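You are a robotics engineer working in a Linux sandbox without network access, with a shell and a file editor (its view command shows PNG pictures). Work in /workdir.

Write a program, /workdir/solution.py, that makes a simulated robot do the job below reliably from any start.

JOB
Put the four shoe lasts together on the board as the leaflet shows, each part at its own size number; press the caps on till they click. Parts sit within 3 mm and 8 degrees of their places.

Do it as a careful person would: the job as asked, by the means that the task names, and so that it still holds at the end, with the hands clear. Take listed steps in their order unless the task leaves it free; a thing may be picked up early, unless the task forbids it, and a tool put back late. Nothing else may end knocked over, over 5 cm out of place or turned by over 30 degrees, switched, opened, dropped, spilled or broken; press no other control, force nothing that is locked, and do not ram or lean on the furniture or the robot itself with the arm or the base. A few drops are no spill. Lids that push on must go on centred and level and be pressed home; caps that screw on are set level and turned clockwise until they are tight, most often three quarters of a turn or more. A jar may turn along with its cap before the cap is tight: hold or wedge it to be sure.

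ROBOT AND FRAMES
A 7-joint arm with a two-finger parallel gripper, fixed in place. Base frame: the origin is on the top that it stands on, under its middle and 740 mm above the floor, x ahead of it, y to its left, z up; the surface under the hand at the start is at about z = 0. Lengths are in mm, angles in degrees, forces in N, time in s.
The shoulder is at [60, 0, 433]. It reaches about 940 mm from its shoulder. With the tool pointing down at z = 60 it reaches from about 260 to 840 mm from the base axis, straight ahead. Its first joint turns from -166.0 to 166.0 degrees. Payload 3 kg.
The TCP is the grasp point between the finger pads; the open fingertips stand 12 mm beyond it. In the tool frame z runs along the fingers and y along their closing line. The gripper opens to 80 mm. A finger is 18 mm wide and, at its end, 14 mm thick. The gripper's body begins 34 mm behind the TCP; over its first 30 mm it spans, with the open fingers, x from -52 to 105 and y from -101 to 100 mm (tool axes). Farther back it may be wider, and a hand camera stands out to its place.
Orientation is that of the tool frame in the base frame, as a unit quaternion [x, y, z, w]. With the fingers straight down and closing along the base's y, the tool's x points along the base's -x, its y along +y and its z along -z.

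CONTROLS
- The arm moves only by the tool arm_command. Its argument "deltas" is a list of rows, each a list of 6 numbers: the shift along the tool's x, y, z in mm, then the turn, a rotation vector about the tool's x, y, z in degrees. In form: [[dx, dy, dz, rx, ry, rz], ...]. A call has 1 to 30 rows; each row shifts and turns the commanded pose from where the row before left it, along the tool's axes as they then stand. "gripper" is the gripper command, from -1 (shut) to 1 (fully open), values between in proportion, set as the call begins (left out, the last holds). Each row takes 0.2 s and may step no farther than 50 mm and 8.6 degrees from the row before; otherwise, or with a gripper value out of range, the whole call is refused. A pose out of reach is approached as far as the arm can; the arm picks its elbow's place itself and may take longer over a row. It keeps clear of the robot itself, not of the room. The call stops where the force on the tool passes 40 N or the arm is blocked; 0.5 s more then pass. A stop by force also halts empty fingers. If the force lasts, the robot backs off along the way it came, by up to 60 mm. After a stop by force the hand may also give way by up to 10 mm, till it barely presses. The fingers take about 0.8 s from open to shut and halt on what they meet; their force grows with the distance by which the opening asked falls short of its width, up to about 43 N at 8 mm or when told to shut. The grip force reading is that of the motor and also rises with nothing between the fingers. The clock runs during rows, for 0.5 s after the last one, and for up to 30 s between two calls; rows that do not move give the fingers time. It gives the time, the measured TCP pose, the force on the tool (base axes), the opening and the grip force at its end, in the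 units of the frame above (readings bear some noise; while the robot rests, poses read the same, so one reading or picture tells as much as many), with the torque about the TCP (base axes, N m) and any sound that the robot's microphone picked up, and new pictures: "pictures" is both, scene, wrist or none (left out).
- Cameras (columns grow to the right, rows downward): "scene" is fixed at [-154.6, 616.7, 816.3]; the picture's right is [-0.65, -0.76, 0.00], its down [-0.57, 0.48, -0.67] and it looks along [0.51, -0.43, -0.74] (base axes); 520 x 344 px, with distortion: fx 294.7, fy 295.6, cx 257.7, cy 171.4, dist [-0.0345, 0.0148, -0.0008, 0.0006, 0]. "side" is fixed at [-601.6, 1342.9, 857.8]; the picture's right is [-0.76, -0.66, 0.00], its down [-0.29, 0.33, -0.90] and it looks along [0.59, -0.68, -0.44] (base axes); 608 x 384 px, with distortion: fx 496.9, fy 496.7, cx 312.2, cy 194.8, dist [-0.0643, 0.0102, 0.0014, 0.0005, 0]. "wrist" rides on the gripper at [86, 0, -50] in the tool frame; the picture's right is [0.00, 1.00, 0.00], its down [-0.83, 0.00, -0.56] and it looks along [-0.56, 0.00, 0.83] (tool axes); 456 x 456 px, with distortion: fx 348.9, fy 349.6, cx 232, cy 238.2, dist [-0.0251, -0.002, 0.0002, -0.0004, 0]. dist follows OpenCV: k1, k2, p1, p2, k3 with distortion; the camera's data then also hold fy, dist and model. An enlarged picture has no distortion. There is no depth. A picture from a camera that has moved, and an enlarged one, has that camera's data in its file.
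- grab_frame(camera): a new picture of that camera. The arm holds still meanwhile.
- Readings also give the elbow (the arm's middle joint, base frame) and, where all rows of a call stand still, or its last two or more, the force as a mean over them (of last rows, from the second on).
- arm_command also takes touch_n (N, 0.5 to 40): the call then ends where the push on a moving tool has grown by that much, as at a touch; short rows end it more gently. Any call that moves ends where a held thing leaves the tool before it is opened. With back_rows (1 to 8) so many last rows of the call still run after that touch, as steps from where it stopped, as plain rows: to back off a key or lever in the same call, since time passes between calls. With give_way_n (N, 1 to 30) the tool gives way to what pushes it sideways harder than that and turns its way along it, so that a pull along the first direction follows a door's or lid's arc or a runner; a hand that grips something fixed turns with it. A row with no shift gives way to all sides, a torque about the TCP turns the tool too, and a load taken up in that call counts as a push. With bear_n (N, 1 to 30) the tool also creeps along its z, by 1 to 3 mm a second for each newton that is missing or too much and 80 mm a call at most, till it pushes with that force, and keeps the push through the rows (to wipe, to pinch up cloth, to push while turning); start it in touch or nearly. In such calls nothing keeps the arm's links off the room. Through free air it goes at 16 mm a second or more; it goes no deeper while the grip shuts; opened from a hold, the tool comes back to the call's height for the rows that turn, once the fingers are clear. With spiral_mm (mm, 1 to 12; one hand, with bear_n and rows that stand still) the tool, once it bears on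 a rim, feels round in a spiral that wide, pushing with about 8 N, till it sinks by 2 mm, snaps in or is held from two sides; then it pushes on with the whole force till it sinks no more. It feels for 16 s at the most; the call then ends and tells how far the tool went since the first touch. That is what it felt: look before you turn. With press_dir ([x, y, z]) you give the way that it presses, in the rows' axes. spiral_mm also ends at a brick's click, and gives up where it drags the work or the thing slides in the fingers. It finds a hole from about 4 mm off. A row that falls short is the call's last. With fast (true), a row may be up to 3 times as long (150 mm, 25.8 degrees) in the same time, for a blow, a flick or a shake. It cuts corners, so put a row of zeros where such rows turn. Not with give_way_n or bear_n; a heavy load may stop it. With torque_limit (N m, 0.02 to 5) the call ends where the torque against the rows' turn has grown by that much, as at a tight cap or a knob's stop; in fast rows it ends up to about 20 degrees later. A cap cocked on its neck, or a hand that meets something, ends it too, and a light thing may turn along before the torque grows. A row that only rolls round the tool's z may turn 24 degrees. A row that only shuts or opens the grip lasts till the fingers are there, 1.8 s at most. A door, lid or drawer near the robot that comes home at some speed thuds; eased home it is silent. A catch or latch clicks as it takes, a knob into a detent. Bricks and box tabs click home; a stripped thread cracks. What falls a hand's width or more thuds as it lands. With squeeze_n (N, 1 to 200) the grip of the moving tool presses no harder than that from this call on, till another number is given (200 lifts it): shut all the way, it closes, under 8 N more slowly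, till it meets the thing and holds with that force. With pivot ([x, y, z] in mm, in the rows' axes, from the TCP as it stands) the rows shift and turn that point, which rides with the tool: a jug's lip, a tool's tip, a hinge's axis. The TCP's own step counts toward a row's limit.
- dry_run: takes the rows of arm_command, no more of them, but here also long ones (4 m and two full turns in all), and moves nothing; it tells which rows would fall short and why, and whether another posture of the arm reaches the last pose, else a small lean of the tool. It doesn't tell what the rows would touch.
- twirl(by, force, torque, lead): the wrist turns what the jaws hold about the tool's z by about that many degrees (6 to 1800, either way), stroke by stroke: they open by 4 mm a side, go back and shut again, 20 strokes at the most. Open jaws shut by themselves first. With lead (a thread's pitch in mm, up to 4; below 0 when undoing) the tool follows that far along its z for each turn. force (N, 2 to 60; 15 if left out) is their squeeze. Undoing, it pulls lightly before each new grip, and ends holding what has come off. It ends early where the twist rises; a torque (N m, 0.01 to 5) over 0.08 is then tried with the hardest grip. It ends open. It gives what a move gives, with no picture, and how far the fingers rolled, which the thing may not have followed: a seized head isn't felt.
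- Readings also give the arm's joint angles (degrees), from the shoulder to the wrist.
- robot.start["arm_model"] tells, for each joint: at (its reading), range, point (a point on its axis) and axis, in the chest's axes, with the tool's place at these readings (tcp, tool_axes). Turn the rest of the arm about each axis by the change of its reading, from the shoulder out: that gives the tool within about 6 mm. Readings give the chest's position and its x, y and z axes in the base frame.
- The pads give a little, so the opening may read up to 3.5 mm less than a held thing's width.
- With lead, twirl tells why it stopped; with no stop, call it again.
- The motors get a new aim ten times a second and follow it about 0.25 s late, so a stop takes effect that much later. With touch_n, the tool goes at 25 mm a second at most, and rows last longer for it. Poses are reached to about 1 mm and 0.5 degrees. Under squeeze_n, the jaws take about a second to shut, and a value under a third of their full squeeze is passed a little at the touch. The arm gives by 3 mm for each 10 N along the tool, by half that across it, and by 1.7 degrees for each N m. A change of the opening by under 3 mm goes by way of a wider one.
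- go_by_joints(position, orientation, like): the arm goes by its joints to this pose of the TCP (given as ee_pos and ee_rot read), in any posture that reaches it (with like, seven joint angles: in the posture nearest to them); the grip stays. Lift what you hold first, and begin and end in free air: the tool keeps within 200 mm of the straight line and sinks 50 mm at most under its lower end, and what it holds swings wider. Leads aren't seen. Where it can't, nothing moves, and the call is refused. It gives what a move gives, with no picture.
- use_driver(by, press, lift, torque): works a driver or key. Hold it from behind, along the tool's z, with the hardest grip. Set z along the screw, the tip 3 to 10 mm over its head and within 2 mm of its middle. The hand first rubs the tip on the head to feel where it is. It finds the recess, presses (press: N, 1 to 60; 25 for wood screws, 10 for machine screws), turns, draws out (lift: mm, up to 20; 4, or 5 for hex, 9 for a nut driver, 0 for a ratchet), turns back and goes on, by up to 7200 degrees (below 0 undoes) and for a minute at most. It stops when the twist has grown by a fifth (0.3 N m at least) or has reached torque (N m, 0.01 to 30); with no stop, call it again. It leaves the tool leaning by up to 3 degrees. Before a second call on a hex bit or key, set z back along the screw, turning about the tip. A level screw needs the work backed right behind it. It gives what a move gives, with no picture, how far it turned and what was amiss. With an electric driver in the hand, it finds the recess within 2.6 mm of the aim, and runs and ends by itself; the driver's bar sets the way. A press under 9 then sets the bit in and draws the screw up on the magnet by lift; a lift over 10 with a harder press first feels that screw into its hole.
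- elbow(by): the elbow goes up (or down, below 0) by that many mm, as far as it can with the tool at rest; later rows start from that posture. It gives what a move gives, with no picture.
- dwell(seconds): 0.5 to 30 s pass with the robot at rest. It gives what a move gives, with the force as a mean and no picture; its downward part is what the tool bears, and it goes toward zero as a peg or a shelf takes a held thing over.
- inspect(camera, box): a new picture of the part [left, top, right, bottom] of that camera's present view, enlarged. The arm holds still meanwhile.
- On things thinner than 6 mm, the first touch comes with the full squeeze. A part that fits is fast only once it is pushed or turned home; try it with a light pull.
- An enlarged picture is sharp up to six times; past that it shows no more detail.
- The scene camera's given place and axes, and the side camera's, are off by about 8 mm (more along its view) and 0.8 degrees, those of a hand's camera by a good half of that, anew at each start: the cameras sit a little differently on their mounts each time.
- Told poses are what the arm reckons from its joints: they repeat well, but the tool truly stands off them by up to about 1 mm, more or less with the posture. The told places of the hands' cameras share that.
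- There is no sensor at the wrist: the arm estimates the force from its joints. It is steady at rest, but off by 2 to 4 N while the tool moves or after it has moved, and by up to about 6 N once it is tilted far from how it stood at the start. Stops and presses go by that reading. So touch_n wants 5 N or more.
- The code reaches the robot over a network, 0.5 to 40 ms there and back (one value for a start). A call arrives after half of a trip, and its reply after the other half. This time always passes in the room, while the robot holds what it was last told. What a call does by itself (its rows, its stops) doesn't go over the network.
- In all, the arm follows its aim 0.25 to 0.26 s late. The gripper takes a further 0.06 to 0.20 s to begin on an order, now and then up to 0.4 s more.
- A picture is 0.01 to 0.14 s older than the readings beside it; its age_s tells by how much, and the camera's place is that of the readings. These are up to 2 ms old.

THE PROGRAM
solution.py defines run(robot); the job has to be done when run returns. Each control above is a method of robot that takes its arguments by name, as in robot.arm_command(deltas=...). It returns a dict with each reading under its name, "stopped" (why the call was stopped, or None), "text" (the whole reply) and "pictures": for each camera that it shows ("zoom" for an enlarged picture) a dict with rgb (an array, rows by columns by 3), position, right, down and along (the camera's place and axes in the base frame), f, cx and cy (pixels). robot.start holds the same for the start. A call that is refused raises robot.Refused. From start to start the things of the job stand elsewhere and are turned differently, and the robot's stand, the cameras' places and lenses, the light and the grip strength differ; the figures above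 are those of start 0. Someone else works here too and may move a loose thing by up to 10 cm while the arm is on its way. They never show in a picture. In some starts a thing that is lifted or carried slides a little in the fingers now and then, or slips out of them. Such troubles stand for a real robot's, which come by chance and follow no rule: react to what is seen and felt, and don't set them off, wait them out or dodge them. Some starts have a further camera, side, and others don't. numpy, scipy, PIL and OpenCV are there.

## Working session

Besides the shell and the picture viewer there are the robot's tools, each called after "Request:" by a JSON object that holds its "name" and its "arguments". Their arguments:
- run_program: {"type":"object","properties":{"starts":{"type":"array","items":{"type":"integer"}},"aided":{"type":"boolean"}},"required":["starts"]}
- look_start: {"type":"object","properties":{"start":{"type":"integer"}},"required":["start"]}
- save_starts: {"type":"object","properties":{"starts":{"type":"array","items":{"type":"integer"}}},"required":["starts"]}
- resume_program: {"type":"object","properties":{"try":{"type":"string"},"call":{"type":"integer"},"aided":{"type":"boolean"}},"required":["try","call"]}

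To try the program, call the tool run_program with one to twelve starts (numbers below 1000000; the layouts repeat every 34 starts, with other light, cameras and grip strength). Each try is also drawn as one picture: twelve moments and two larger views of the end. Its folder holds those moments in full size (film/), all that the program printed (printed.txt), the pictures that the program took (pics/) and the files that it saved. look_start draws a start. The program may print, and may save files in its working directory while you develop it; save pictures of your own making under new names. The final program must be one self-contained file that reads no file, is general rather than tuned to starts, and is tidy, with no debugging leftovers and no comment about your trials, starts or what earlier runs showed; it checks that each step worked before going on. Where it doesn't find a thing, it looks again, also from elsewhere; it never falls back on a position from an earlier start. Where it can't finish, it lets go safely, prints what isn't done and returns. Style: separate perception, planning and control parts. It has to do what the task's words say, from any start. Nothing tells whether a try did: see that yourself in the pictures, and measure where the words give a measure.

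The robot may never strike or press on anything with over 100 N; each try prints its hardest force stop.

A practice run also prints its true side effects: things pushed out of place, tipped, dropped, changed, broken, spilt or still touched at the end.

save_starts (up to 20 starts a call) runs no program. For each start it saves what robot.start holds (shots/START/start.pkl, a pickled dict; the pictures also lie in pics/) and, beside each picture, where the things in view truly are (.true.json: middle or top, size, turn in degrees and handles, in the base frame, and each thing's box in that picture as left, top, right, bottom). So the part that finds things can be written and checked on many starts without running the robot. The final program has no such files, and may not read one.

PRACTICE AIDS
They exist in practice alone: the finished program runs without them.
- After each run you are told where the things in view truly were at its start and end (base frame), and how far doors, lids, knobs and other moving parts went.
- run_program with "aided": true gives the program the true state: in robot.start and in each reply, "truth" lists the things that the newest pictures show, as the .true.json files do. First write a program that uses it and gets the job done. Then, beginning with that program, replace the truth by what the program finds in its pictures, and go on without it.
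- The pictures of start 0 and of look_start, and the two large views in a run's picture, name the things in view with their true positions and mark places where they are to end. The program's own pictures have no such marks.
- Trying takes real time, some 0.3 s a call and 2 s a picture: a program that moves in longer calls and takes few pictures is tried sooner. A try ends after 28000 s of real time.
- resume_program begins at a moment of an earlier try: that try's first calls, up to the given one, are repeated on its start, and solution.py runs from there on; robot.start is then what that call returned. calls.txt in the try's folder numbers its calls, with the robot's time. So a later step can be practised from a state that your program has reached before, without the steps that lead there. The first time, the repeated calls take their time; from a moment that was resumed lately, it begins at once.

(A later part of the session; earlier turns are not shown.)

View /workdir/pics/m_scene.png

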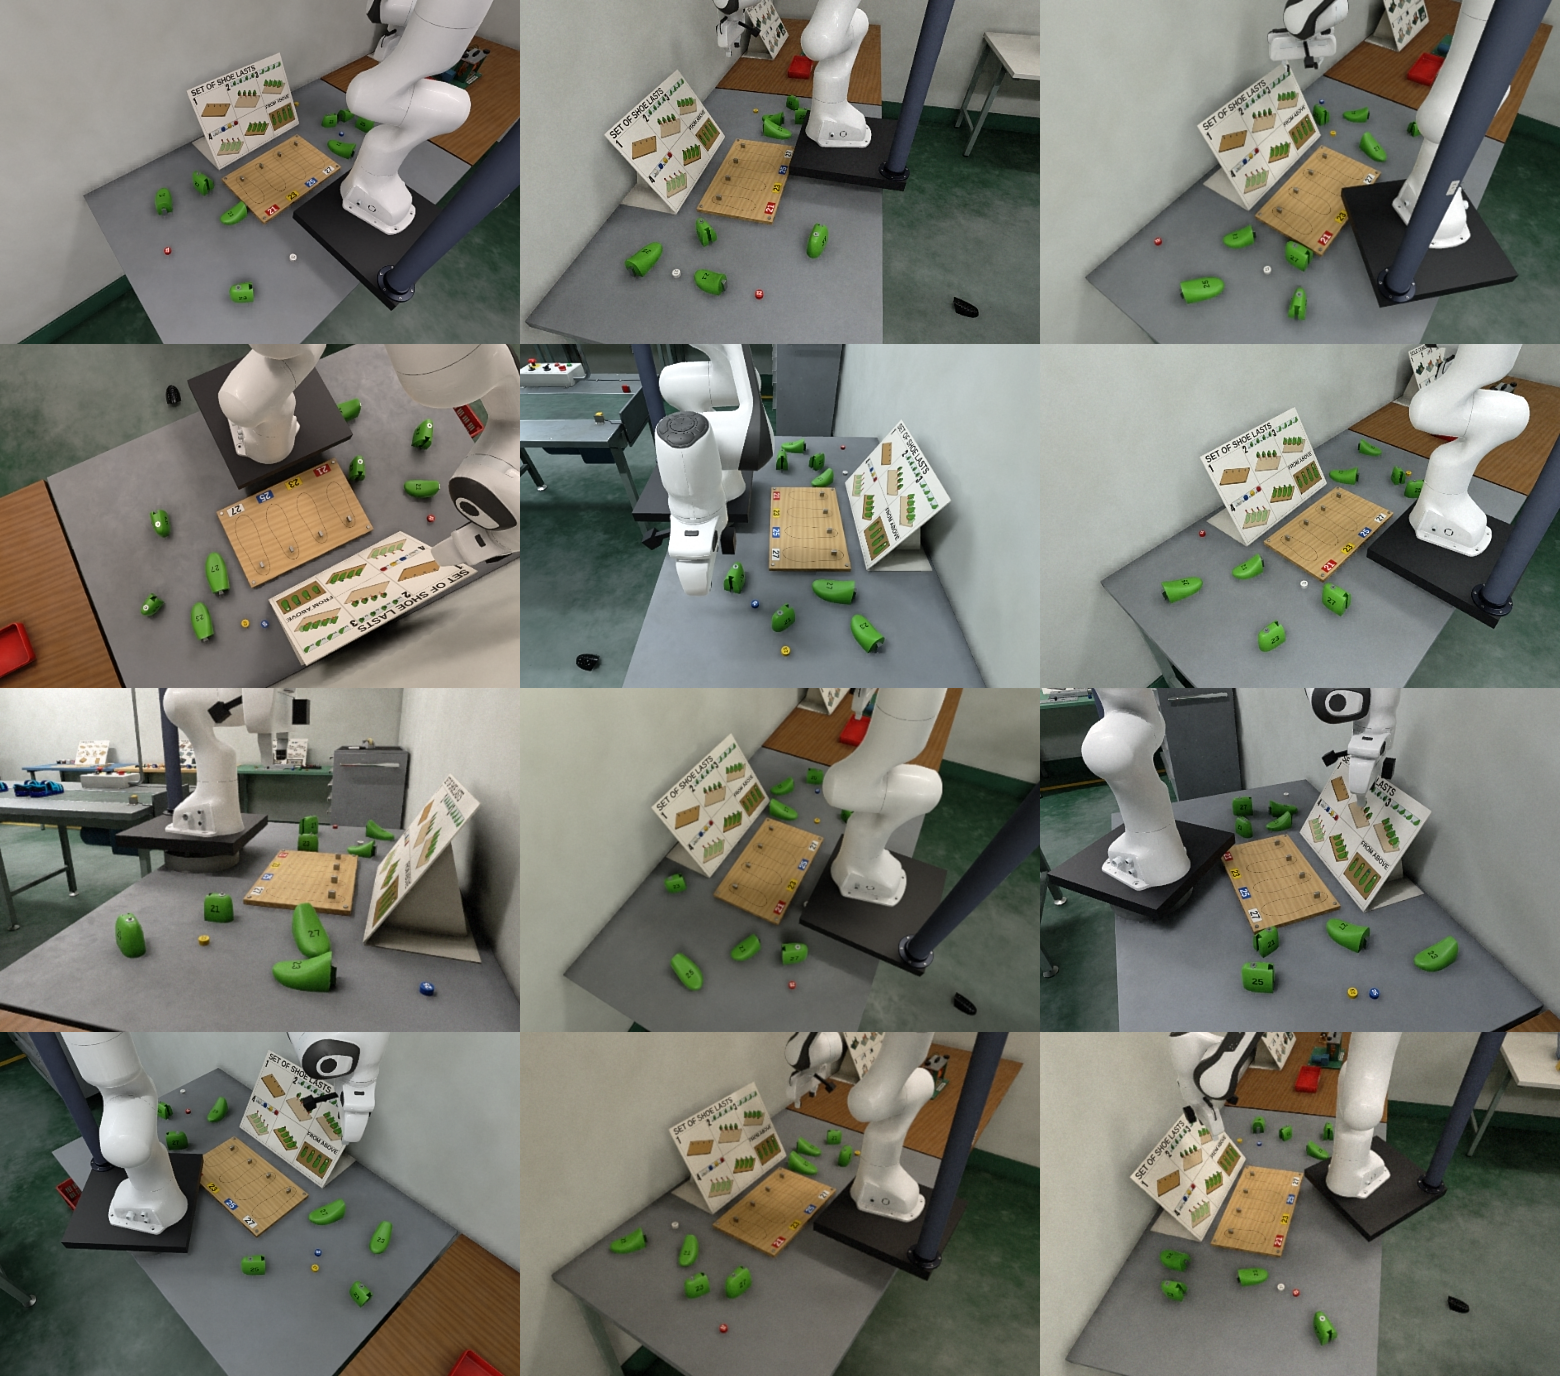

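View /workdir/pics/m_wrist.png

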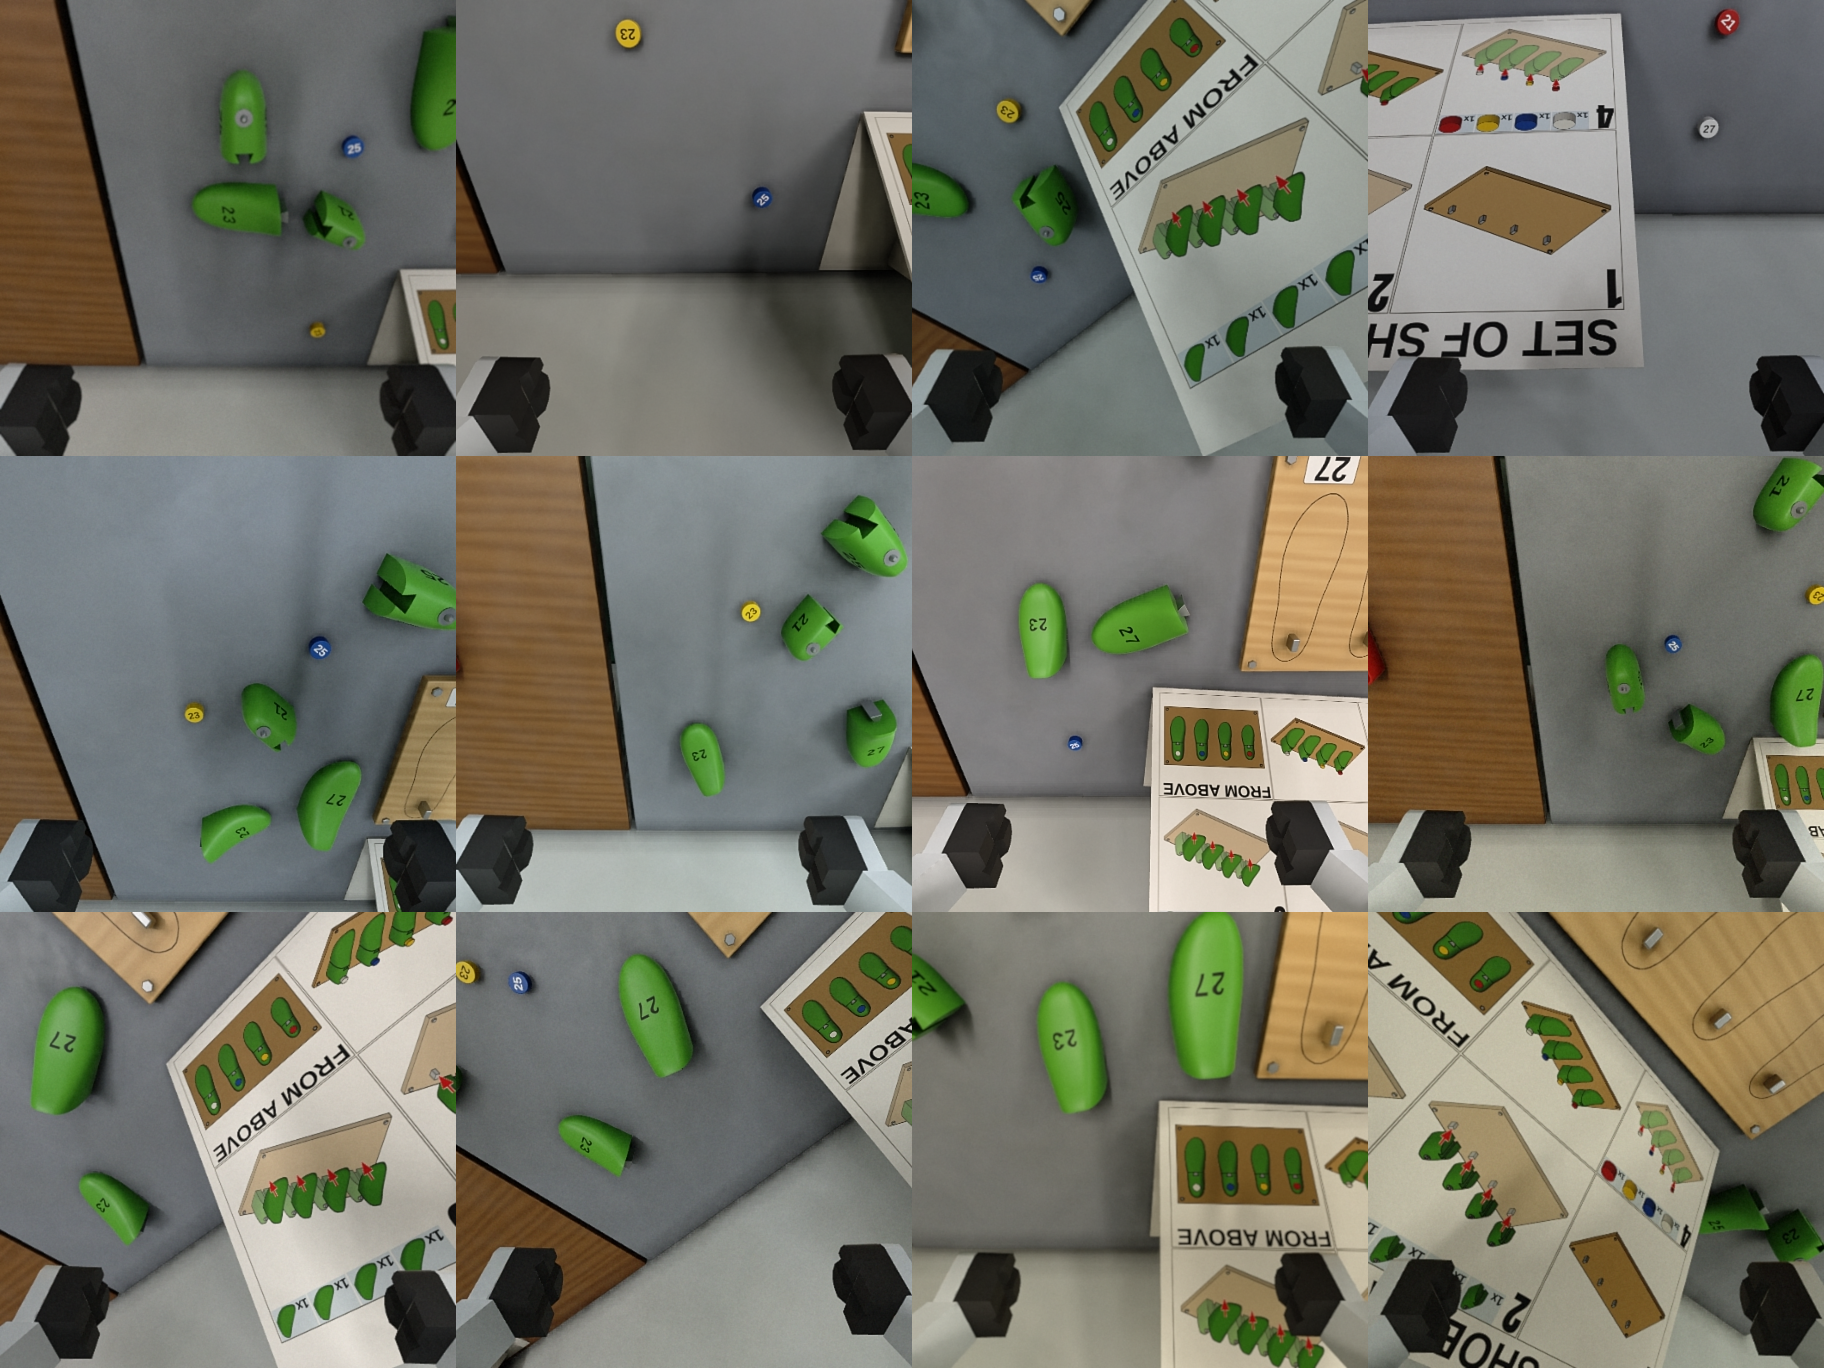

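```bash
cd /workdir; cat > tab.py <<'E'
import pickle, json, numpy as np
for s in range(36):
    d=pickle.load(open(f'shots/{s}/start.pkl','rb'))
    t=json.load(open(f'shots/{s}/pics/000_scene.true.json'))
    print(s,d['ee_pos'],d['ee_rot'],d['joint angles'],d['chest position'],d['arm_model']['point'][0],list(d['pictures']), 'scene',np.round(d['pictures']['scene']['position']), 'wf',d['pictures']['wrist']['f'])
    for nm in ['heel block','last forepart','size cap']:
        print('    ',nm[:5],' '.join(f"({x['centre'][0]:.0f},{x['centre'][1]:.0f},z{x['foot_top_z'][0]:.0f} r{np.hypot(*x['centre'][:2]):.0f} y{x['yaw']:.0f} t{x['tilt']} L{x['size'][1]:.0f})" for x in t['things'] if x['name']==nm))
    o=[x for x in t['things'] if x['name'] not in ['heel block','last forepart','size cap']]
    if o: print(o)
E
python3 tab.py
```

```text
0 [299.5, -382.1, 302.7] [-0.001, 1.0, 0.0, 0.0] [-57.9, -4.8, 0.0, 145.5, 0.0, 39.2, -58.0] [-0.0, 0.1, 433.0] [60.0, 0.0, 0.0] ['scene', 'wrist', 'side'] scene [-155.  617.  816.] wf 348.9
     heel  (416,-269,z0 r495 y-24 t0 L56) (85,460,z0 r468 y-32 t0 L61) (301,-373,z0 r479 y92 t0 L66) (469,338,z0 r578 y-80 t0 L72)
     last  (297,326,z0 r441 y175 t0 L93) (404,-376,z0 r552 y5 t0 L101) (492,475,z0 r684 y70 t0 L109) (280,-186,z0 r336 y102 t0 L117)
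     size  (323,552,z0 r640 y-30 t0 L20) (603,-262,z0 r657 y25 t0 L20) (337,-262,z0 r427 y104 t0 L20) (72,278,z0 r287 y44 t0 L20)
1 [446.2, -189.7, 291.9] [0.0, 1.0, 0.0, 0.0] [-26.4, -6.5, 0.2, 149.7, 0.1, 36.8, -26.2] [-0.0, 0.1, 433.0] [60.0, 0.0, 0.0] ['scene', 'wrist', 'side'] scene [  2. 995. 745.] wf 348.9
     heel  (231,-313,z0 r389 y52 t0 L56) (336,452,z0 r563 y-129 t0 L61) (171,-207,z0 r268 y99 t0 L66) (29,421,z0 r422 y-11 t0 L72)
     last  (267,588,z0 r646 y81 t0 L93) (294,-178,z0 r344 y82 t0 L101) (458,564,z0 r727 y-6 t0 L109) (254,-91,z0 r270 y-94 t0 L117)
     size  (140,593,z0 r609 y11 t0 L20) (385,-238,z0 r453 y-90 t0 L20) (538,-110,z0 r549 y139 t0 L20) (360,585,z0 r687 y99 t0 L20)
[{'name': 'leaflet', 'centre': [546.0, 185.0, 133.0], 'size': [420.0, 193.0, 265.0], 'yaw': -90.0, 'tilt': 0, 'foot_top_z': [0.0, 265.0], 'box': [84, 70, 205, 214]}]
2 [492.2, 266.9, 296.6] [0.0, 1.0, 0.0, 0.0] [30.3, 4.6, 1.4, 134.8, -0.2, 40.6, 31.9] [-0.2, -0.2, 432.9] [60.0, 0.0, 0.0] ['scene', 'wrist', 'side'] scene [-516.  477.  893.] wf 348.9
     heel  (451,-171,z0 r482 y-165 t0 L56) (-131,394,z0 r415 y-111 t0 L61) (587,173,z0 r612 y-64 t0 L66) (2,373,z0 r373 y-42 t0 L72)
     last  (91,523,z0 r531 y-174 t0 L93) (571,31,z0 r572 y164 t0 L101) (-44,628,z0 r630 y12 t0 L109) (372,26,z0 r373 y-62 t0 L117)
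     size  (123,751,z0 r761 y110 t0 L20) (491,144,z0 r512 y-126 t0 L20) (691,139,z0 r705 y-75 t0 L20) (-20,458,z0 r458 y-84 t0 L20)
[{'name': 'leaflet', 'centre': [406.0, 407.0, 133.0], 'size': [420.0, 193.0, 265.0], 'yaw': -45.0, 'tilt': 0, 'foot_top_z': [0.0, 265.0], 'box': [157, 60, 281, 210]}]
3 [510.7, 221.5, 331.0] [0.0, 1.0, 0.0, 0.0] [25.1, 0.1, 1.1, 134.5, 0.0, 45.5, 26.2] [-0.1, -0.1, 433.1] [60.0, 0.0, 0.0] ['scene', 'wrist', 'side'] scene [ 442. -219. 1124.] wf 348.9
     heel  (324,-475,z0 r575 y-152 t0 L56) (220,211,z0 r305 y63 t0 L61) (132,-365,z0 r388 y-99 t0 L66) (212,439,z0 r488 y52 t0 L72)
     last  (351,351,z0 r496 y-27 t0 L93) (419,-370,z0 r559 y-95 t0 L101) (44,256,z0 r260 y-8 t0 L109) (320,-280,z0 r425 y-98 t0 L117)
     size  (441,336,z0 r554 y52 t0 L20) (474,-265,z0 r543 y-11 t0 L20) (498,-219,z0 r544 y-162 t0 L20) (538,334,z0 r633 y90 t0 L20)
[{'name': 'leaflet', 'centre': [536.0, 31.0, 133.0], 'size': [420.0, 193.0, 265.0], 'yaw': -89.0, 'tilt': 0, 'foot_top_z': [0.0, 265.0], 'box': [268, 187, 478, 322]}]
4 [108.4, -454.1, 266.1] [0.0, 1.0, 0.0, 0.0] [-82.9, 1.0, -1.0, 145.5, 0.0, 33.5, -83.9] [-0.0, -0.1, 433.0] [60.0, 0.0, 0.0] ['scene', 'wrist', 'side'] scene [ 236. -864.  752.] wf 348.9
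     heel  (248,-424,z0 r491 y133 t0 L56) (398,281,z0 r487 y-51 t0 L61) (123,-300,z0 r324 y-16 t0 L66) (252,286,z0 r381 y-1 t0 L72)
     last  (405,166,z0 r438 y-53 t0 L93) (451,-454,z0 r640 y-153 t0 L101) (302,409,z0 r508 y-100 t0 L109) (387,-332,z0 r510 y-104 t0 L117)
     size  (521,422,z0 r670 y-129 t0 L20) (257,-499,z0 r561 y101 t0 L20) (179,-373,z0 r414 y50 t0 L20) (501,225,z0 r549 y148 t0 L20)
5 [242.7, -389.4, 322.2] [0.0, 1.0, 0.0, 0.0] [-64.3, -10.5, -0.6, 148.4, -0.2, 42.1, -64.7] [-0.1, 0.0, 432.9] [60.0, 0.0, 0.0] ['scene', 'wrist', 'side'] scene [-169.  844.  796.] wf 348.9
     heel  (309,-251,z0 r398 y-125 t0 L56) (197,544,z0 r579 y-10 t0 L61) (218,-211,z0 r303 y-40 t0 L66) (148,354,z0 r384 y-86 t0 L72)
     last  (402,426,z0 r586 y158 t0 L93) (500,-361,z0 r617 y-67 t0 L101) (488,590,z0 r766 y-13 t0 L109) (468,-129,z0 r485 y111 t0 L117)
     size  (627,418,z0 r754 y122 t0 L20) (292,-313,z0 r428 y139 t0 L20) (131,-211,z0 r248 y-143 t0 L20) (247,361,z0 r437 y42 t0 L20)
6 [315.8, -384.7, 332.9] [0.0, 1.0, 0.0, 0.0] [-56.3, -6.5, 0.0, 142.1, 0.0, 44.4, -56.3] [0.0, -0.1, 432.8] [60.0, 0.0, 0.0] ['scene', 'wrist', 'side'] scene [  459. -1008.   376.] wf 348.9
     heel  (189,-335,z0 r385 y-95 t0 L56) (294,163,z0 r336 y-98 t0 L61) (78,-487,z0 r493 y-133 t0 L66) (264,390,z0 r471 y-36 t0 L72)
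     last  (455,173,z0 r487 y-108 t0 L93) (389,-498,z0 r632 y-88 t0 L101) (514,387,z0 r643 y62 t0 L109) (386,-387,z0 r547 y29 t0 L117)
     size  (195,-436,z0 r478 y-74 t0 L20) (571,-482,z0 r747 y108 t0 L20) (450,279,z0 r529 y34 t0 L20)
[{'name': 'leaflet', 'centre': [586.0, -166.0, 133.0], 'size': [420.0, 193.0, 265.0], 'yaw': -94.0, 'tilt': 0, 'foot_top_z': [0.0, 265.0], 'box': [362, 84, 482, 277]}]
7 [231.8, -478.0, 343.6] [0.0, 1.0, 0.0, 0.0] [-70.2, -0.2, -0.1, 132.7, -0.1, 47.5, -70.2] [-0.2, 0.2, 433.1] [60.0, 0.0, 0.0] ['scene', 'wrist', 'side'] scene [ 10. 608. 927.] wf 348.9
     heel  (172,-301,z0 r347 y-120 t0 L56) (579,245,z0 r629 y-41 t0 L61) (367,-451,z0 r581 y102 t0 L66) (128,282,z0 r310 y121 t0 L72)
     last  (262,331,z0 r422 y152 t0 L93) (468,-337,z0 r577 y142 t0 L101) (372,463,z0 r594 y-105 t0 L109) (403,-215,z0 r457 y-82 t0 L117)
     size  (98,363,z0 r376 y31 t0 L20) (268,-233,z0 r355 y-114 t0 L20) (331,-390,z0 r512 y41 t0 L20) (159,117,z0 r197 y39 t0 L20)
8 [516.6, 214.9, 300.1] [0.0, 1.0, 0.0, 0.0] [23.8, 3.7, 1.4, 135.3, -0.1, 41.0, 25.3] [0.0, -0.0, 432.9] [60.0, 0.0, 0.0] ['scene', 'wrist', 'side'] scene [ 674. -594.  686.] wf 348.9
     heel  (381,-53,z0 r385 y-29 t0 L56) (94,366,z0 r378 y-118 t0 L61) (405,-152,z0 r433 y110 t0 L66) (13,492,z0 r492 y122 t0 L72)
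     last  (181,450,z0 r485 y-40 t0 L93) (745,52,z0 r747 y-42 t0 L101) (151,550,z0 r570 y133 t0 L109) (540,46,z0 r542 y-108 t0 L117)
     size  (-45,328,z0 r331 y112 t0 L20) (597,-103,z0 r606 y119 t0 L20) (639,-87,z0 r645 y-53 t0 L20) (107,680,z0 r688 y38 t0 L20)
[{'name': 'leaflet', 'centre': [479.0, 357.0, 133.0], 'size': [420.0, 193.0, 265.0], 'yaw': -45.0, 'tilt': 0, 'foot_top_z': [0.0, 265.0], 'box': [259, 67, 392, 225]}]
9 [545.7, 95.9, 341.7] [-0.001, 1.0, 0.0, 0.0] [9.6, -2.1, 1.6, 135.4, 0.1, 46.7, 11.0] [-0.0, 0.1, 432.9] [60.0, 0.0, 0.0] ['scene', 'wrist', 'side'] scene [ 358. -586.  927.] wf 348.9
     heel  (623,-205,z0 r656 y39 t0 L56) (-66,529,z0 r533 y61 t0 L61) (327,-135,z0 r354 y97 t0 L66) (26,355,z0 r356 y-86 t0 L72)
     last  (-123,322,z0 r345 y-173 t0 L93) (710,-30,z0 r711 y-23 t0 L101) (152,533,z0 r554 y-23 t0 L109) (552,57,z0 r555 y-66 t0 L117)
     size  (31,544,z0 r545 y157 t0 L20) (506,-130,z0 r522 y-36 t0 L20) (518,-79,z0 r524 y174 t0 L20) (-12,672,z0 r672 y-165 t0 L20)
[{'name': 'leaflet', 'centre': [463.0, 384.0, 133.0], 'size': [420.0, 193.0, 265.0], 'yaw': -44.0, 'tilt': 0, 'foot_top_z': [0.0, 265.0], 'box': [239, 18, 357, 156]}]
10 [412.2, -162.3, 253.7] [0.0, 1.0, 0.0, 0.0] [-24.3, -7.3, -0.5, 158.3, -0.1, 29.0, -24.6] [-0.1, 0.1, 432.8] [60.0, 0.0, 0.0] ['scene', 'wrist', 'side'] scene [-296. 1074.  968.] wf 348.9
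     heel  (374,-344,z0 r508 y124 t0 L56) (318,540,z0 r627 y-22 t0 L61) (275,-238,z0 r364 y11 t0 L66) (233,472,z0 r526 y-3 t0 L72)
     last  (425,453,z0 r621 y-149 t0 L93) (420,-225,z0 r476 y-77 t0 L101) (601,525,z0 r798 y147 t0 L109) (379,-113,z0 r395 y-84 t0 L117)
     size  (179,593,z0 r619 y-176 t0 L20) (256,-314,z0 r405 y-40 t0 L20) (547,383,z0 r668 y103 t0 L20)
[{'name': 'leaflet', 'centre': [576.0, 60.0, 133.0], 'size': [420.0, 193.0, 265.0], 'yaw': -92.0, 'tilt': 0, 'foot_top_z': [0.0, 265.0], 'box': [148, 50, 266, 182]}]
11 [407.1, -263.4, 303.1] [0.0, 1.0, 0.0, 0.0] [-36.6, -7.2, -0.6, 148.2, -0.1, 39.0, -37.1] [-0.1, -0.1, 433.0] [60.0, 0.0, 0.0] ['scene', 'wrist', 'side'] scene [628. 562. 890.] wf 348.9
     heel  (34,-434,z0 r435 y95 t0 L56) (699,4,z0 r699 y-135 t0 L61) (-122,-339,z0 r360 y145 t0 L66) (401,331,z0 r520 y174 t0 L72)
     last  (483,88,z0 r491 y-105 t0 L93) (-11,-261,z0 r261 y-150 t0 L101) (662,-99,z0 r669 y37 t0 L109) (98,-572,z0 r580 y-28 t0 L117)
     size  (403,204,z0 r452 y-177 t0 L20) (220,-521,z0 r566 y141 t0 L20) (159,-454,z0 r481 y-47 t0 L20) (431,165,z0 r462 y-111 t0 L20)
[{'name': 'leaflet', 'centre': [472.0, -333.0, 133.0], 'size': [420.0, 193.0, 265.0], 'yaw': -138.0, 'tilt': 0, 'foot_top_z': [0.0, 265.0], 'box': [90, 80, 206, 210]}]
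12 [454.6, -169.5, 335.2] [-0.003, 1.0, -0.002, 0.0] [14.8, -15.4, -38.6, 147.5, -13.7, 45.4, -13.3] [-0.2, 0.0, 432.6] [60.0, 0.0, 0.0] ['scene', 'wrist', 'side'] scene [-158. -794.  739.] wf 348.9
     heel  (241,-464,z0 r523 y-99 t0 L56) (196,334,z0 r387 y-103 t0 L61) (101,-288,z0 r305 y90 t0 L66) (66,423,z0 r428 y147 t0 L72)
     last  (541,407,z0 r677 y-154 t0 L93) (311,-315,z0 r443 y-136 t0 L101) (260,460,z0 r528 y-175 t0 L109) (371,-143,z0 r398 y-84 t0 L117)
     size  (-13,462,z0 r462 y-120 t0 L20) (486,-226,z0 r536 y-4 t0 L20) (159,-143,z0 r214 y117 t0 L20) (409,282,z0 r497 y38 t0 L20)
[{'name': 'leaflet', 'centre': [551.0, 50.0, 133.0], 'size': [420.0, 193.0, 265.0], 'yaw': -89.0, 'tilt': 0, 'foot_top_z': [0.0, 265.0], 'box': [275, 36, 413, 186]}]
13 [240.1, -340.8, 291.6] [0.0, 1.0, 0.0, 0.0] [-61.9, -13.9, -0.2, 157.7, -0.1, 36.2, -62.0] [0.1, 0.1, 433.1] [60.0, 0.0, 0.0] ['scene', 'wrist', 'side'] scene [-113.  718.  732.] wf 348.9
     heel  (239,-340,z0 r416 y-21 t0 L56) (256,503,z0 r564 y51 t0 L61) (255,-466,z0 r531 y-71 t0 L66) (187,268,z0 r327 y34 t0 L72)
     last  (620,320,z0 r698 y-83 t0 L93) (461,-368,z0 r590 y93 t0 L101) (87,415,z0 r424 y129 t0 L109) (322,-258,z0 r413 y-88 t0 L117)
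     size  (510,335,z0 r610 y-20 t0 L20) (327,-331,z0 r465 y-54 t0 L20) (372,-328,z0 r496 y-82 t0 L20) (449,408,z0 r607 y43 t0 L20)
14 [525.3, 101.0, 259.3] [0.0, 1.0, -0.001, -0.002] [10.7, 4.7, 1.6, 141.8, -0.3, 33.8, 12.5] [0.0, 0.0, 433.2] [60.0, 0.0, 0.0] ['scene', 'wrist', 'side'] scene [-113.  847.  736.] wf 348.9
     heel  (294,-295,z0 r416 y-69 t0 L56) (413,448,z0 r609 y42 t0 L61) (341,-414,z0 r536 y168 t0 L66) (164,476,z0 r503 y-117 t0 L72)
     last  (357,317,z0 r477 y26 t0 L93) (433,-300,z0 r527 y-5 t0 L101) (241,294,z0 r380 y-2 t0 L109) (540,-449,z0 r702 y162 t0 L117)
     size  (314,400,z0 r509 y13 t0 L20) (32,-327,z0 r329 y106 t0 L20) (179,-465,z0 r498 y95 t0 L20) (491,237,z0 r545 y165 t0 L20)
[{'name': 'leaflet', 'centre': [598.0, -18.0, 133.0], 'size': [420.0, 193.0, 265.0], 'yaw': -90.0, 'tilt': 0, 'foot_top_z': [0.0, 265.0], 'box': [136, 55, 256, 190]}]
15 [528.1, 164.8, 266.2] [0.0, 1.0, 0.0, 0.0] [17.8, 6.6, 1.6, 137.9, -0.4, 35.6, 19.6] [0.1, 0.0, 433.0] [60.0, 0.0, 0.0] ['scene', 'wrist', 'side'] scene [ 19. 794. 821.] wf 348.9
     heel  (195,-246,z0 r314 y-175 t0 L56) (405,310,z0 r510 y162 t0 L61) (337,-473,z0 r581 y104 t0 L66) (261,477,z0 r544 y131 t0 L72)
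     last  (255,297,z0 r391 y162 t0 L93) (449,-311,z0 r546 y-81 t0 L101) (494,449,z0 r668 y-46 t0 L109) (405,-223,z0 r462 y-88 t0 L117)
     size  (155,224,z0 r272 y-42 t0 L20) (275,-312,z0 r416 y148 t0 L20) (312,-207,z0 r374 y3 t0 L20) (178,309,z0 r357 y-115 t0 L20)
[{'name': 'leaflet', 'centre': [598.0, 15.0, 133.0], 'size': [420.0, 193.0, 265.0], 'yaw': -91.0, 'tilt': 0, 'foot_top_z': [0.0, 265.0], 'box': [128, 71, 245, 195]}]
16 [518.5, 167.7, 339.3] [0.0, 1.0, 0.0, 0.001] [18.0, -3.0, 2.1, 136.9, 0.2, 46.1, 20.0] [-0.2, -0.0, 432.9] [60.0, 0.0, 0.0] ['scene', 'wrist', 'side'] scene [ 319. -952. 1120.] wf 348.9
     heel  (176,-348,z0 r390 y-106 t0 L56) (352,366,z0 r508 y-129 t0 L61) (510,-419,z0 r660 y76 t0 L66) (466,383,z0 r603 y-105 t0 L72)
     last  (154,407,z0 r435 y73 t0 L93) (64,-304,z0 r311 y-52 t0 L101) (275,505,z0 r575 y-92 t0 L109) (310,-319,z0 r445 y-63 t0 L117)
     size  (177,280,z0 r331 y-14 t0 L20) (302,-207,z0 r366 y-37 t0 L20) (423,-259,z0 r496 y122 t0 L20) (333,267,z0 r427 y139 t0 L20)
[{'name': 'leaflet', 'centre': [544.0, 17.0, 133.0], 'size': [420.0, 193.0, 265.0], 'yaw': -91.0, 'tilt': 0, 'foot_top_z': [0.0, 265.0], 'box': [350, 84, 426, 243]}]
17 [421.6, -240.2, 247.8] [0.001, 1.0, 0.0, 0.001] [-31.9, 0.5, -1.7, 150.0, 0.1, 29.5, -33.6] [-0.0, 0.1, 433.0] [60.0, 0.0, 0.0] ['scene', 'wrist', 'side'] scene [ 58. 738. 652.] wf 348.9
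     heel  (138,-425,z0 r447 y80 t0 L56) (199,224,z0 r300 y143 t0 L61) (518,-397,z0 r653 y145 t0 L66) (228,351,z0 r419 y-12 t0 L72)
     last  (410,182,z0 r449 y-50 t0 L93) (416,-465,z0 r624 y-164 t0 L101) (411,315,z0 r518 y-166 t0 L109) (305,-361,z0 r473 y168 t0 L117)
     size  (169,151,z0 r227 y-140 t0 L20) (317,-599,z0 r678 y-32 t0 L20) (197,-364,z0 r414 y94 t0 L20) (284,233,z0 r367 y-103 t0 L20)
[{'name': 'leaflet', 'centre': [573.0, -101.0, 133.0], 'size': [420.0, 193.0, 265.0], 'yaw': -93.0, 'tilt': 0, 'foot_top_z': [0.0, 265.0], 'box': [97, 74, 221, 217]}]
18 [469.8, -120.7, 286.4] [-0.001, 1.0, -0.001, -0.001] [27.8, -8.8, -45.4, 150.2, -10.7, 36.5, -8.7] [0.1, 0.1, 433.1] [60.0, 0.0, 0.0] ['scene', 'wrist', 'side'] scene [ 124. -938.  749.] wf 348.9
     heel  (300,-593,z0 r665 y98 t0 L56) (220,237,z0 r323 y20 t0 L61) (406,-348,z0 r535 y-68 t0 L66) (216,386,z0 r442 y157 t0 L72)
     last  (342,276,z0 r439 y26 t0 L93) (196,-339,z0 r392 y69 t0 L101) (614,253,z0 r664 y78 t0 L109) (472,-446,z0 r649 y111 t0 L117)
     size  (156,74,z0 r173 y-70 t0 L20) (299,-331,z0 r446 y-124 t0 L20) (62,-359,z0 r364 y58 t0 L20)
[{'name': 'leaflet', 'centre': [577.0, -95.0, 133.0], 'size': [420.0, 193.0, 265.0], 'yaw': -89.0, 'tilt': 0, 'foot_top_z': [0.0, 265.0], 'box': [307, 83, 412, 214]}]
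19 [483.7, -38.0, 355.0] [0.0, 1.0, 0.0, 0.0] [-5.1, -15.0, 0.0, 147.3, 0.0, 47.7, -5.1] [0.0, 0.1, 433.2] [60.0, 0.0, 0.0] ['scene', 'wrist', 'side'] scene [-133. -449. 1020.] wf 348.9
     heel  (240,-183,z0 r302 y147 t0 L56) (63,451,z0 r455 y160 t0 L61) (284,-390,z0 r482 y-18 t0 L66) (171,354,z0 r393 y97 t0 L72)
     last  (498,552,z0 r743 y-112 t0 L93) (380,-205,z0 r432 y-122 t0 L101) (384,435,z0 r580 y-20 t0 L109) (481,-357,z0 r599 y161 t0 L117)
     size  (251,417,z0 r487 y-2 t0 L20) (168,-297,z0 r341 y-171 t0 L20) (300,-120,z0 r323 y-152 t0 L20) (519,404,z0 r658 y82 t0 L20)
[{'name': 'leaflet', 'centre': [603.0, 45.0, 133.0], 'size': [420.0, 193.0, 265.0], 'yaw': -90.0, 'tilt': 0, 'foot_top_z': [0.0, 265.0], 'box': [278, 34, 417, 178]}]
20 [483.2, -46.1, 291.9] [0.001, 1.0, 0.0, 0.0] [16.2, -8.0, -23.1, 150.5, -5.2, 37.0, -2.4] [0.1, -0.1, 433.0] [60.0, 0.0, 0.0] ['scene', 'wrist', 'side'] scene [-53. 737. 964.] wf 348.9
     heel  (344,-240,z0 r419 y-110 t0 L56) (216,651,z0 r686 y-112 t0 L61) (180,-245,z0 r304 y-171 t0 L66) (179,527,z0 r557 y-118 t0 L72)
     last  (591,594,z0 r838 y88 t0 L93) (493,-260,z0 r557 y53 t0 L101) (598,411,z0 r726 y-74 t0 L109) (411,-124,z0 r429 y-111 t0 L117)
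     size  (281,443,z0 r525 y-121 t0 L20) (417,466,z0 r625 y-166 t0 L20)
[{'name': 'leaflet', 'centre': [591.0, 130.0, 133.0], 'size': [420.0, 193.0, 265.0], 'yaw': -90.0, 'tilt': 0, 'foot_top_z': [0.0, 265.0], 'box': [185, 56, 291, 176]}]
21 [189.8, -362.0, 340.9] [0.001, 1.0, 0.0, 0.0] [-70.3, -20.9, 0.0, 155.3, 0.0, 45.6, -70.2] [0.1, -0.2, 433.0] [60.0, 0.0, 0.0] ['scene', 'wrist', 'side'] scene [ 46. 770. 860.] wf 348.9
     heel  (480,-341,z0 r589 y156 t0 L56) (507,302,z0 r590 y-124 t0 L61) (270,-316,z0 r416 y-127 t0 L66) (168,291,z0 r336 y45 t0 L72)
     last  (323,322,z0 r456 y167 t0 L93) (186,-422,z0 r461 y-53 t0 L101) (277,500,z0 r572 y10 t0 L109) (389,-248,z0 r461 y169 t0 L117)
     size  (419,458,z0 r621 y40 t0 L20) (306,-224,z0 r379 y-160 t0 L20) (393,-517,z0 r649 y169 t0 L20) (359,435,z0 r564 y77 t0 L20)
22 [369.8, -239.9, 270.2] [-0.001, 1.0, 0.0, 0.001] [-36.9, -9.5, -0.8, 157.3, -0.2, 32.1, -37.7] [-0.1, 0.0, 433.2] [60.0, 0.0, 0.0] ['scene', 'wrist', 'side'] scene [ -8. 776. 847.] wf 348.9
     heel  (205,-243,z0 r318 y45 t0 L56) (440,425,z0 r612 y-29 t0 L61) (440,-489,z0 r658 y-4 t0 L66) (104,405,z0 r418 y50 t0 L72)
     last  (293,314,z0 r429 y159 t0 L93) (621,-317,z0 r697 y22 t0 L101) (208,507,z0 r548 y159 t0 L109) (378,-230,z0 r442 y-89 t0 L117)
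     size  (177,250,z0 r306 y37 t0 L20) (527,-219,z0 r571 y-71 t0 L20) (521,-259,z0 r582 y174 t0 L20) (531,506,z0 r733 y-56 t0 L20)
[{'name': 'leaflet', 'centre': [568.0, 61.0, 133.0], 'size': [420.0, 193.0, 265.0], 'yaw': -88.0, 'tilt': 0, 'foot_top_z': [0.0, 265.0], 'box': [134, 70, 242, 205]}]
23 [483.4, 37.4, 332.7] [-0.002, 1.0, -0.001, 0.001] [3.3, -12.7, 1.8, 148.8, 0.4, 43.8, 4.6] [0.0, 0.1, 432.8] [60.0, 0.0, 0.0] ['scene', 'wrist', 'side'] scene [-314. -255. 1007.] wf 348.9
     heel  (13,-284,z0 r284 y17 t0 L56) (584,17,z0 r584 y-5 t0 L61) (-78,-483,z0 r489 y-138 t0 L66) (588,180,z0 r615 y60 t0 L72)
     last  (525,90,z0 r533 y-64 t0 L93) (150,-461,z0 r485 y81 t0 L101) (721,-82,z0 r726 y9 t0 L109) (29,-566,z0 r567 y-14 t0 L117)
     size  (415,117,z0 r431 y26 t0 L20) (69,-245,z0 r255 y-116 t0 L20) (140,-320,z0 r349 y104 t0 L20) (678,265,z0 r728 y-57 t0 L20)
[{'name': 'leaflet', 'centre': [497.0, -322.0, 133.0], 'size': [420.0, 193.0, 265.0], 'yaw': -136.0, 'tilt': 0, 'foot_top_z': [0.0, 265.0], 'box': [225, 21, 362, 179]}]
24 [104.3, -466.6, 317.0] [-0.001, 1.0, 0.0, 0.0] [-83.5, -3.7, -1.1, 141.6, -0.1, 42.1, -84.5] [-0.1, 0.2, 433.0] [60.0, 0.0, 0.0] ['scene', 'wrist', 'side'] scene [530. 485. 818.] wf 348.9
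     heel  (26,-637,z0 r638 y-131 t0 L56) (304,114,z0 r325 y37 t0 L61) (-2,-392,z0 r392 y34 t0 L66) (582,40,z0 r583 y2 t0 L72)
     last  (411,-7,z0 r411 y56 t0 L93) (61,-533,z0 r536 y-3 t0 L101) (633,-151,z0 r651 y-65 t0 L109) (-187,-298,z0 r352 y165 t0 L117)
     size  (439,68,z0 r444 y-15 t0 L20) (8,-321,z0 r321 y-174 t0 L20) (-91,-542,z0 r550 y-108 t0 L20) (663,15,z0 r663 y0 t0 L20)
[{'name': 'leaflet', 'centre': [433.0, -392.0, 133.0], 'size': [420.0, 193.0, 265.0], 'yaw': -139.0, 'tilt': 0, 'foot_top_z': [0.0, 265.0], 'box': [128, 53, 273, 223]}]
25 [451.2, -178.5, 340.2] [0.0, 1.0, 0.0, 0.0] [15.2, -16.3, -40.2, 147.1, -14.5, 46.4, -13.7] [-0.0, -0.1, 433.0] [60.0, 0.0, 0.0] ['scene', 'wrist', 'side'] scene [ 335.  924. 1262.] wf 348.9
     heel  (98,-270,z0 r287 y123 t0 L56) (258,567,z0 r623 y121 t0 L61) (295,-341,z0 r451 y-22 t0 L66) (44,301,z0 r304 y-50 t0 L72)
     last  (188,433,z0 r472 y-138 t0 L93) (424,-453,z0 r620 y98 t0 L101) (333,455,z0 r564 y124 t0 L109) (283,-186,z0 r339 y101 t0 L117)
     size  (125,323,z0 r346 y7 t0 L20) (402,-209,z0 r453 y-122 t0 L20) (188,-177,z0 r258 y-122 t0 L20) (356,545,z0 r651 y112 t0 L20)
[{'name': 'leaflet', 'centre': [520.0, 99.0, 133.0], 'size': [420.0, 193.0, 265.0], 'yaw': -92.0, 'tilt': 0, 'foot_top_z': [0.0, 265.0], 'box': [126, 116, 191, 253]}]
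26 [531.2, 53.5, 247.6] [0.0, 1.0, 0.0, 0.0] [4.7, 6.0, 1.7, 142.5, -0.3, 31.5, 6.8] [0.0, -0.0, 433.0] [60.0, 0.0, 0.0] ['scene', 'wrist', 'side'] scene [ -61. -794.  690.] wf 348.9
     heel  (132,-235,z0 r270 y65 t0 L56) (500,433,z0 r661 y-57 t0 L61) (496,-236,z0 r549 y95 t0 L66) (232,547,z0 r594 y86 t0 L72)
     last  (296,357,z0 r464 y-172 t0 L93) (394,-379,z0 r547 y46 t0 L101) (488,548,z0 r734 y-111 t0 L109) (337,-247,z0 r418 y131 t0 L117)
     size  (55,258,z0 r264 y125 t0 L20) (435,-291,z0 r523 y-123 t0 L20) (581,-188,z0 r611 y119 t0 L20) (433,300,z0 r527 y-125 t0 L20)
[{'name': 'leaflet', 'centre': [600.0, 61.0, 133.0], 'size': [420.0, 193.0, 265.0], 'yaw': -91.0, 'tilt': 0, 'foot_top_z': [0.0, 265.0], 'box': [298, 63, 446, 205]}]
27 [471.1, 127.1, 285.8] [0.0, 1.0, 0.0, 0.0] [14.2, -5.8, 3.0, 149.9, 0.5, 35.8, 16.8] [-0.1, -0.0, 433.0] [60.0, 0.0, 0.0] ['scene', 'wrist', 'side'] scene [-186.  801.  781.] wf 348.9
     heel  (388,-410,z0 r564 y62 t0 L56) (142,449,z0 r471 y44 t0 L61) (259,-131,z0 r290 y102 t0 L66) (295,644,z0 r708 y156 t0 L72)
     last  (420,424,z0 r597 y162 t0 L93) (365,-243,z0 r438 y-34 t0 L101) (272,511,z0 r579 y15 t0 L109) (137,-207,z0 r248 y-167 t0 L117)
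     size  (487,446,z0 r660 y107 t0 L20) (277,-323,z0 r426 y-46 t0 L20) (483,-136,z0 r502 y1 t0 L20) (564,480,z0 r741 y-88 t0 L20)
[{'name': 'leaflet', 'centre': [590.0, 132.0, 133.0], 'size': [420.0, 193.0, 265.0], 'yaw': -90.0, 'tilt': 0, 'foot_top_z': [0.0, 265.0], 'box': [127, 74, 254, 189]}]
28 [428.1, -114.1, 340.2] [0.0, 1.0, -0.001, 0.0] [-7.1, -21.0, -10.5, 155.2, -5.3, 45.5, -13.2] [0.0, 0.2, 432.9] [60.0, 0.0, 0.0] ['scene', 'wrist', 'side'] scene [-162.  951.  745.] wf 348.9
     heel  (376,-107,z0 r391 y-141 t0 L56) (-44,275,z0 r278 y70 t0 L61) (252,-67,z0 r261 y80 t0 L66) (-11,532,z0 r532 y114 t0 L72)
     last  (-24,398,z0 r399 y-137 t0 L93) (562,32,z0 r563 y-113 t0 L101) (-98,611,z0 r619 y131 t0 L109) (448,122,z0 r464 y-25 t0 L117)
     size  (72,516,z0 r521 y171 t0 L20) (571,131,z0 r586 y-5 t0 L20) (454,-182,z0 r489 y74 t0 L20) (171,690,z0 r711 y35 t0 L20)
29 [374.9, -312.3, 351.6] [0.0, 1.0, 0.0, 0.0] [-43.2, -11.5, -1.5, 144.3, -0.4, 47.2, -44.4] [0.0, 0.3, 433.0] [60.0, 0.0, 0.0] ['scene', 'wrist', 'side'] scene [ -52. -766.  796.] wf 348.9
     heel  (144,-374,z0 r401 y20 t0 L56) (152,315,z0 r350 y132 t0 L61) (336,-311,z0 r458 y74 t0 L66) (289,346,z0 r451 y148 t0 L72)
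     last  (447,298,z0 r537 y91 t0 L93) (262,-481,z0 r548 y-134 t0 L101) (410,419,z0 r586 y88 t0 L109) (294,-228,z0 r372 y-86 t0 L117)
     size  (518,358,z0 r630 y-66 t0 L20) (588,-272,z0 r648 y-45 t0 L20) (465,-279,z0 r542 y144 t0 L20) (367,257,z0 r448 y99 t0 L20)
30 [483.9, 36.6, 339.6] [0.0, 1.0, 0.0, 0.0] [2.8, -13.3, 2.2, 148.3, 0.7, 45.0, 4.4] [-0.0, -0.1, 433.0] [60.0, 0.0, 0.0] ['scene', 'wrist', 'side'] scene [ 574. -680.  870.] wf 348.9
     heel  (416,-180,z0 r453 y-64 t0 L56) (-85,304,z0 r316 y-147 t0 L61) (318,-159,z0 r356 y-79 t0 L66) (127,553,z0 r567 y85 t0 L72)
     last  (157,347,z0 r381 y78 t0 L93) (682,-138,z0 r696 y-102 t0 L101) (209,471,z0 r515 y104 t0 L109) (573,-6,z0 r573 y168 t0 L117)
     size  (-10,350,z0 r350 y36 t0 L20) (393,-311,z0 r501 y-102 t0 L20) (548,-115,z0 r560 y40 t0 L20) (-70,421,z0 r427 y-108 t0 L20)
[{'name': 'leaflet', 'centre': [467.0, 297.0, 133.0], 'size': [420.0, 193.0, 265.0], 'yaw': -45.0, 'tilt': 0, 'foot_top_z': [0.0, 265.0], 'box': [279, 70, 394, 208]}]
31 [484.1, -31.0, 297.3] [0.0, 1.0, 0.0, 0.0] [8.8, -8.3, -13.3, 150.4, -3.1, 37.7, -1.9] [0.1, -0.1, 433.1] [60.0, 0.0, 0.0] ['scene', 'wrist', 'side'] scene [-317. -870. 1102.] wf 348.9
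     heel  (124,-429,z0 r447 y-28 t0 L56) (408,267,z0 r488 y-23 t0 L61) (258,-484,z0 r548 y-100 t0 L66) (143,396,z0 r421 y-176 t0 L72)
     last  (419,468,z0 r628 y-137 t0 L93) (382,-398,z0 r552 y161 t0 L101) (517,294,z0 r595 y37 t0 L109) (449,-296,z0 r538 y-92 t0 L117)
     size  (258,284,z0 r384 y69 t0 L20) (239,-283,z0 r370 y103 t0 L20) (348,-306,z0 r463 y23 t0 L20) (337,199,z0 r391 y144 t0 L20)
[{'name': 'leaflet', 'centre': [597.0, -19.0, 133.0], 'size': [420.0, 193.0, 265.0], 'yaw': -92.0, 'tilt': 0, 'foot_top_z': [0.0, 265.0], 'box': [268, 66, 390, 182]}]
32 [322.8, -428.6, 273.0] [0.0, 1.0, 0.0, 0.0] [-57.9, 6.6, -0.6, 136.5, 0.1, 36.9, -58.6] [-0.1, -0.1, 433.0] [60.0, 0.0, 0.0] ['scene', 'wrist', 'side'] scene [ 17. 747. 710.] wf 348.9
     heel  (591,-356,z0 r690 y-168 t0 L56) (202,413,z0 r460 y-48 t0 L61) (135,-252,z0 r286 y-30 t0 L66) (296,321,z0 r437 y166 t0 L72)
     last  (479,413,z0 r632 y59 t0 L93) (506,-562,z0 r756 y-86 t0 L101) (448,228,z0 r503 y-79 t0 L109) (350,-400,z0 r532 y-7 t0 L117)
     size  (223,222,z0 r315 y-55 t0 L20) (454,-352,z0 r574 y27 t0 L20) (398,-522,z0 r656 y0 t0 L20) (235,155,z0 r282 y160 t0 L20)
33 [484.7, 71.2, 347.6] [0.0, 1.0, 0.0, 0.0] [7.6, -13.3, 1.9, 146.9, 0.6, 46.4, 9.1] [-0.1, 0.1, 433.0] [60.0, 0.0, 0.0] ['scene', 'wrist', 'side'] scene [-26. 841. 750.] wf 348.9
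     heel  (260,-277,z0 r380 y159 t0 L56) (477,513,z0 r700 y16 t0 L61) (383,-265,z0 r466 y-142 t0 L66) (303,546,z0 r624 y-26 t0 L72)
     last  (263,304,z0 r402 y71 t0 L93) (183,-339,z0 r385 y3 t0 L101) (302,399,z0 r500 y-84 t0 L109) (410,-162,z0 r441 y89 t0 L117)
     size  (514,423,z0 r666 y-85 t0 L20) (550,-115,z0 r562 y172 t0 L20) (503,-301,z0 r586 y173 t0 L20) (60,448,z0 r452 y-32 t0 L20)
[{'name': 'leaflet', 'centre': [580.0, 160.0, 133.0], 'size': [420.0, 193.0, 265.0], 'yaw': -92.0, 'tilt': 0, 'foot_top_z': [0.0, 265.0], 'box': [92, 60, 231, 217]}]
34 [484.6, -16.1, 273.1] [0.0, 1.0, 0.0, 0.0] [15.6, -4.9, -18.2, 151.2, -2.8, 33.6, -0.1] [-0.0, 0.1, 433.1] [60.0, 0.0, 0.0] ['scene', 'wrist', 'side'] scene [-116.  743.  714.] wf 348.9
     heel  (416,-269,z0 r495 y-24 t0 L56) (85,460,z0 r468 y-32 t0 L61) (301,-373,z0 r479 y92 t0 L66) (469,338,z0 r578 y-80 t0 L72)
     last  (297,326,z0 r441 y175 t0 L93) (404,-376,z0 r552 y5 t0 L101) (492,475,z0 r684 y70 t0 L109) (280,-186,z0 r336 y102 t0 L117)
     size  (323,552,z0 r640 y-30 t0 L20) (603,-262,z0 r657 y25 t0 L20) (72,278,z0 r287 y44 t0 L20)
[{'name': 'leaflet', 'centre': [591.0, 38.0, 133.0], 'size': [420.0, 193.0, 265.0], 'yaw': -90.0, 'tilt': 0, 'foot_top_z': [0.0, 265.0], 'box': [173, 59, 289, 176]}]
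35 [508.6, 233.4, 268.4] [0.0, 1.0, 0.0, 0.0] [27.4, 7.6, 0.1, 136.0, 0.0, 36.4, 27.5] [0.0, -0.1, 432.9] [60.0, 0.0, 0.0] ['scene', 'wrist', 'side'] scene [-158.  828.  888.] wf 348.9
     heel  (231,-313,z0 r389 y52 t0 L56) (336,452,z0 r563 y-129 t0 L61) (171,-207,z0 r268 y99 t0 L66) (29,421,z0 r422 y-11 t0 L72)
     last  (267,588,z0 r646 y81 t0 L93) (294,-178,z0 r344 y82 t0 L101) (458,564,z0 r727 y-6 t0 L109) (254,-91,z0 r270 y-94 t0 L117)
     size  (140,593,z0 r609 y11 t0 L20) (385,-238,z0 r453 y-90 t0 L20) (538,-110,z0 r549 y139 t0 L20) (360,585,z0 r687 y99 t0 L20)
[{'name': 'leaflet', 'centre': [546.0, 185.0, 133.0], 'size': [420.0, 193.0, 265.0], 'yaw': -90.0, 'tilt': 0, 'foot_top_z': [0.0, 265.0], 'box': [121, 61, 248, 198]}]
```

Request:
{"name": "look_start", "arguments": {"start": 18}}

```text
time: 0.0
ee_pos: [469.8, -120.7, 286.4]
ee_rot: [-0.001, 1.0, -0.001, -0.001]
contact_force: [0.0, 0.0, 0.0]
wrist_torque: [0.0, 0.0, 0.0]
width: 79.9
gripper_force: 0.0
joint angles: [27.8, -8.8, -45.4, 150.2, -10.7, 36.5, -8.7]
elbow: [94.9, -48.0, 754.0]
chest position: [0.1, 0.1, 433.1]
chest axes: [[1.0, 0.0, 0.0], [0.0, 1.0, 0.0], [0.0, 0.0, 1.0]]
pictures: runs/003_start18/pics/000_scene.png, runs/003_start18/pics/000_wrist.png, runs/003_start18/pics/000_side.png
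```

```bash
cd /workdir; python3 -c "
import cv2, numpy as np
ims=[cv2.imread(f'shots/{i}/pics/000_scene.png') for i in range(12,24)]
cv2.imwrite('pics/m_scene2.png',np.vstack([np.hstack(ims[i*3:i*3+3]) for i in range(4)]))
ims=[cv2.imread(f'shots/{i}/pics/000_scene.png') for i in range(24,36)]
cv2.imwrite('pics/m_scene3.png',np.vstack([np.hstack(ims[i*3:i*3+3]) for i in range(4)]))
"
```

```text
(no output)
```

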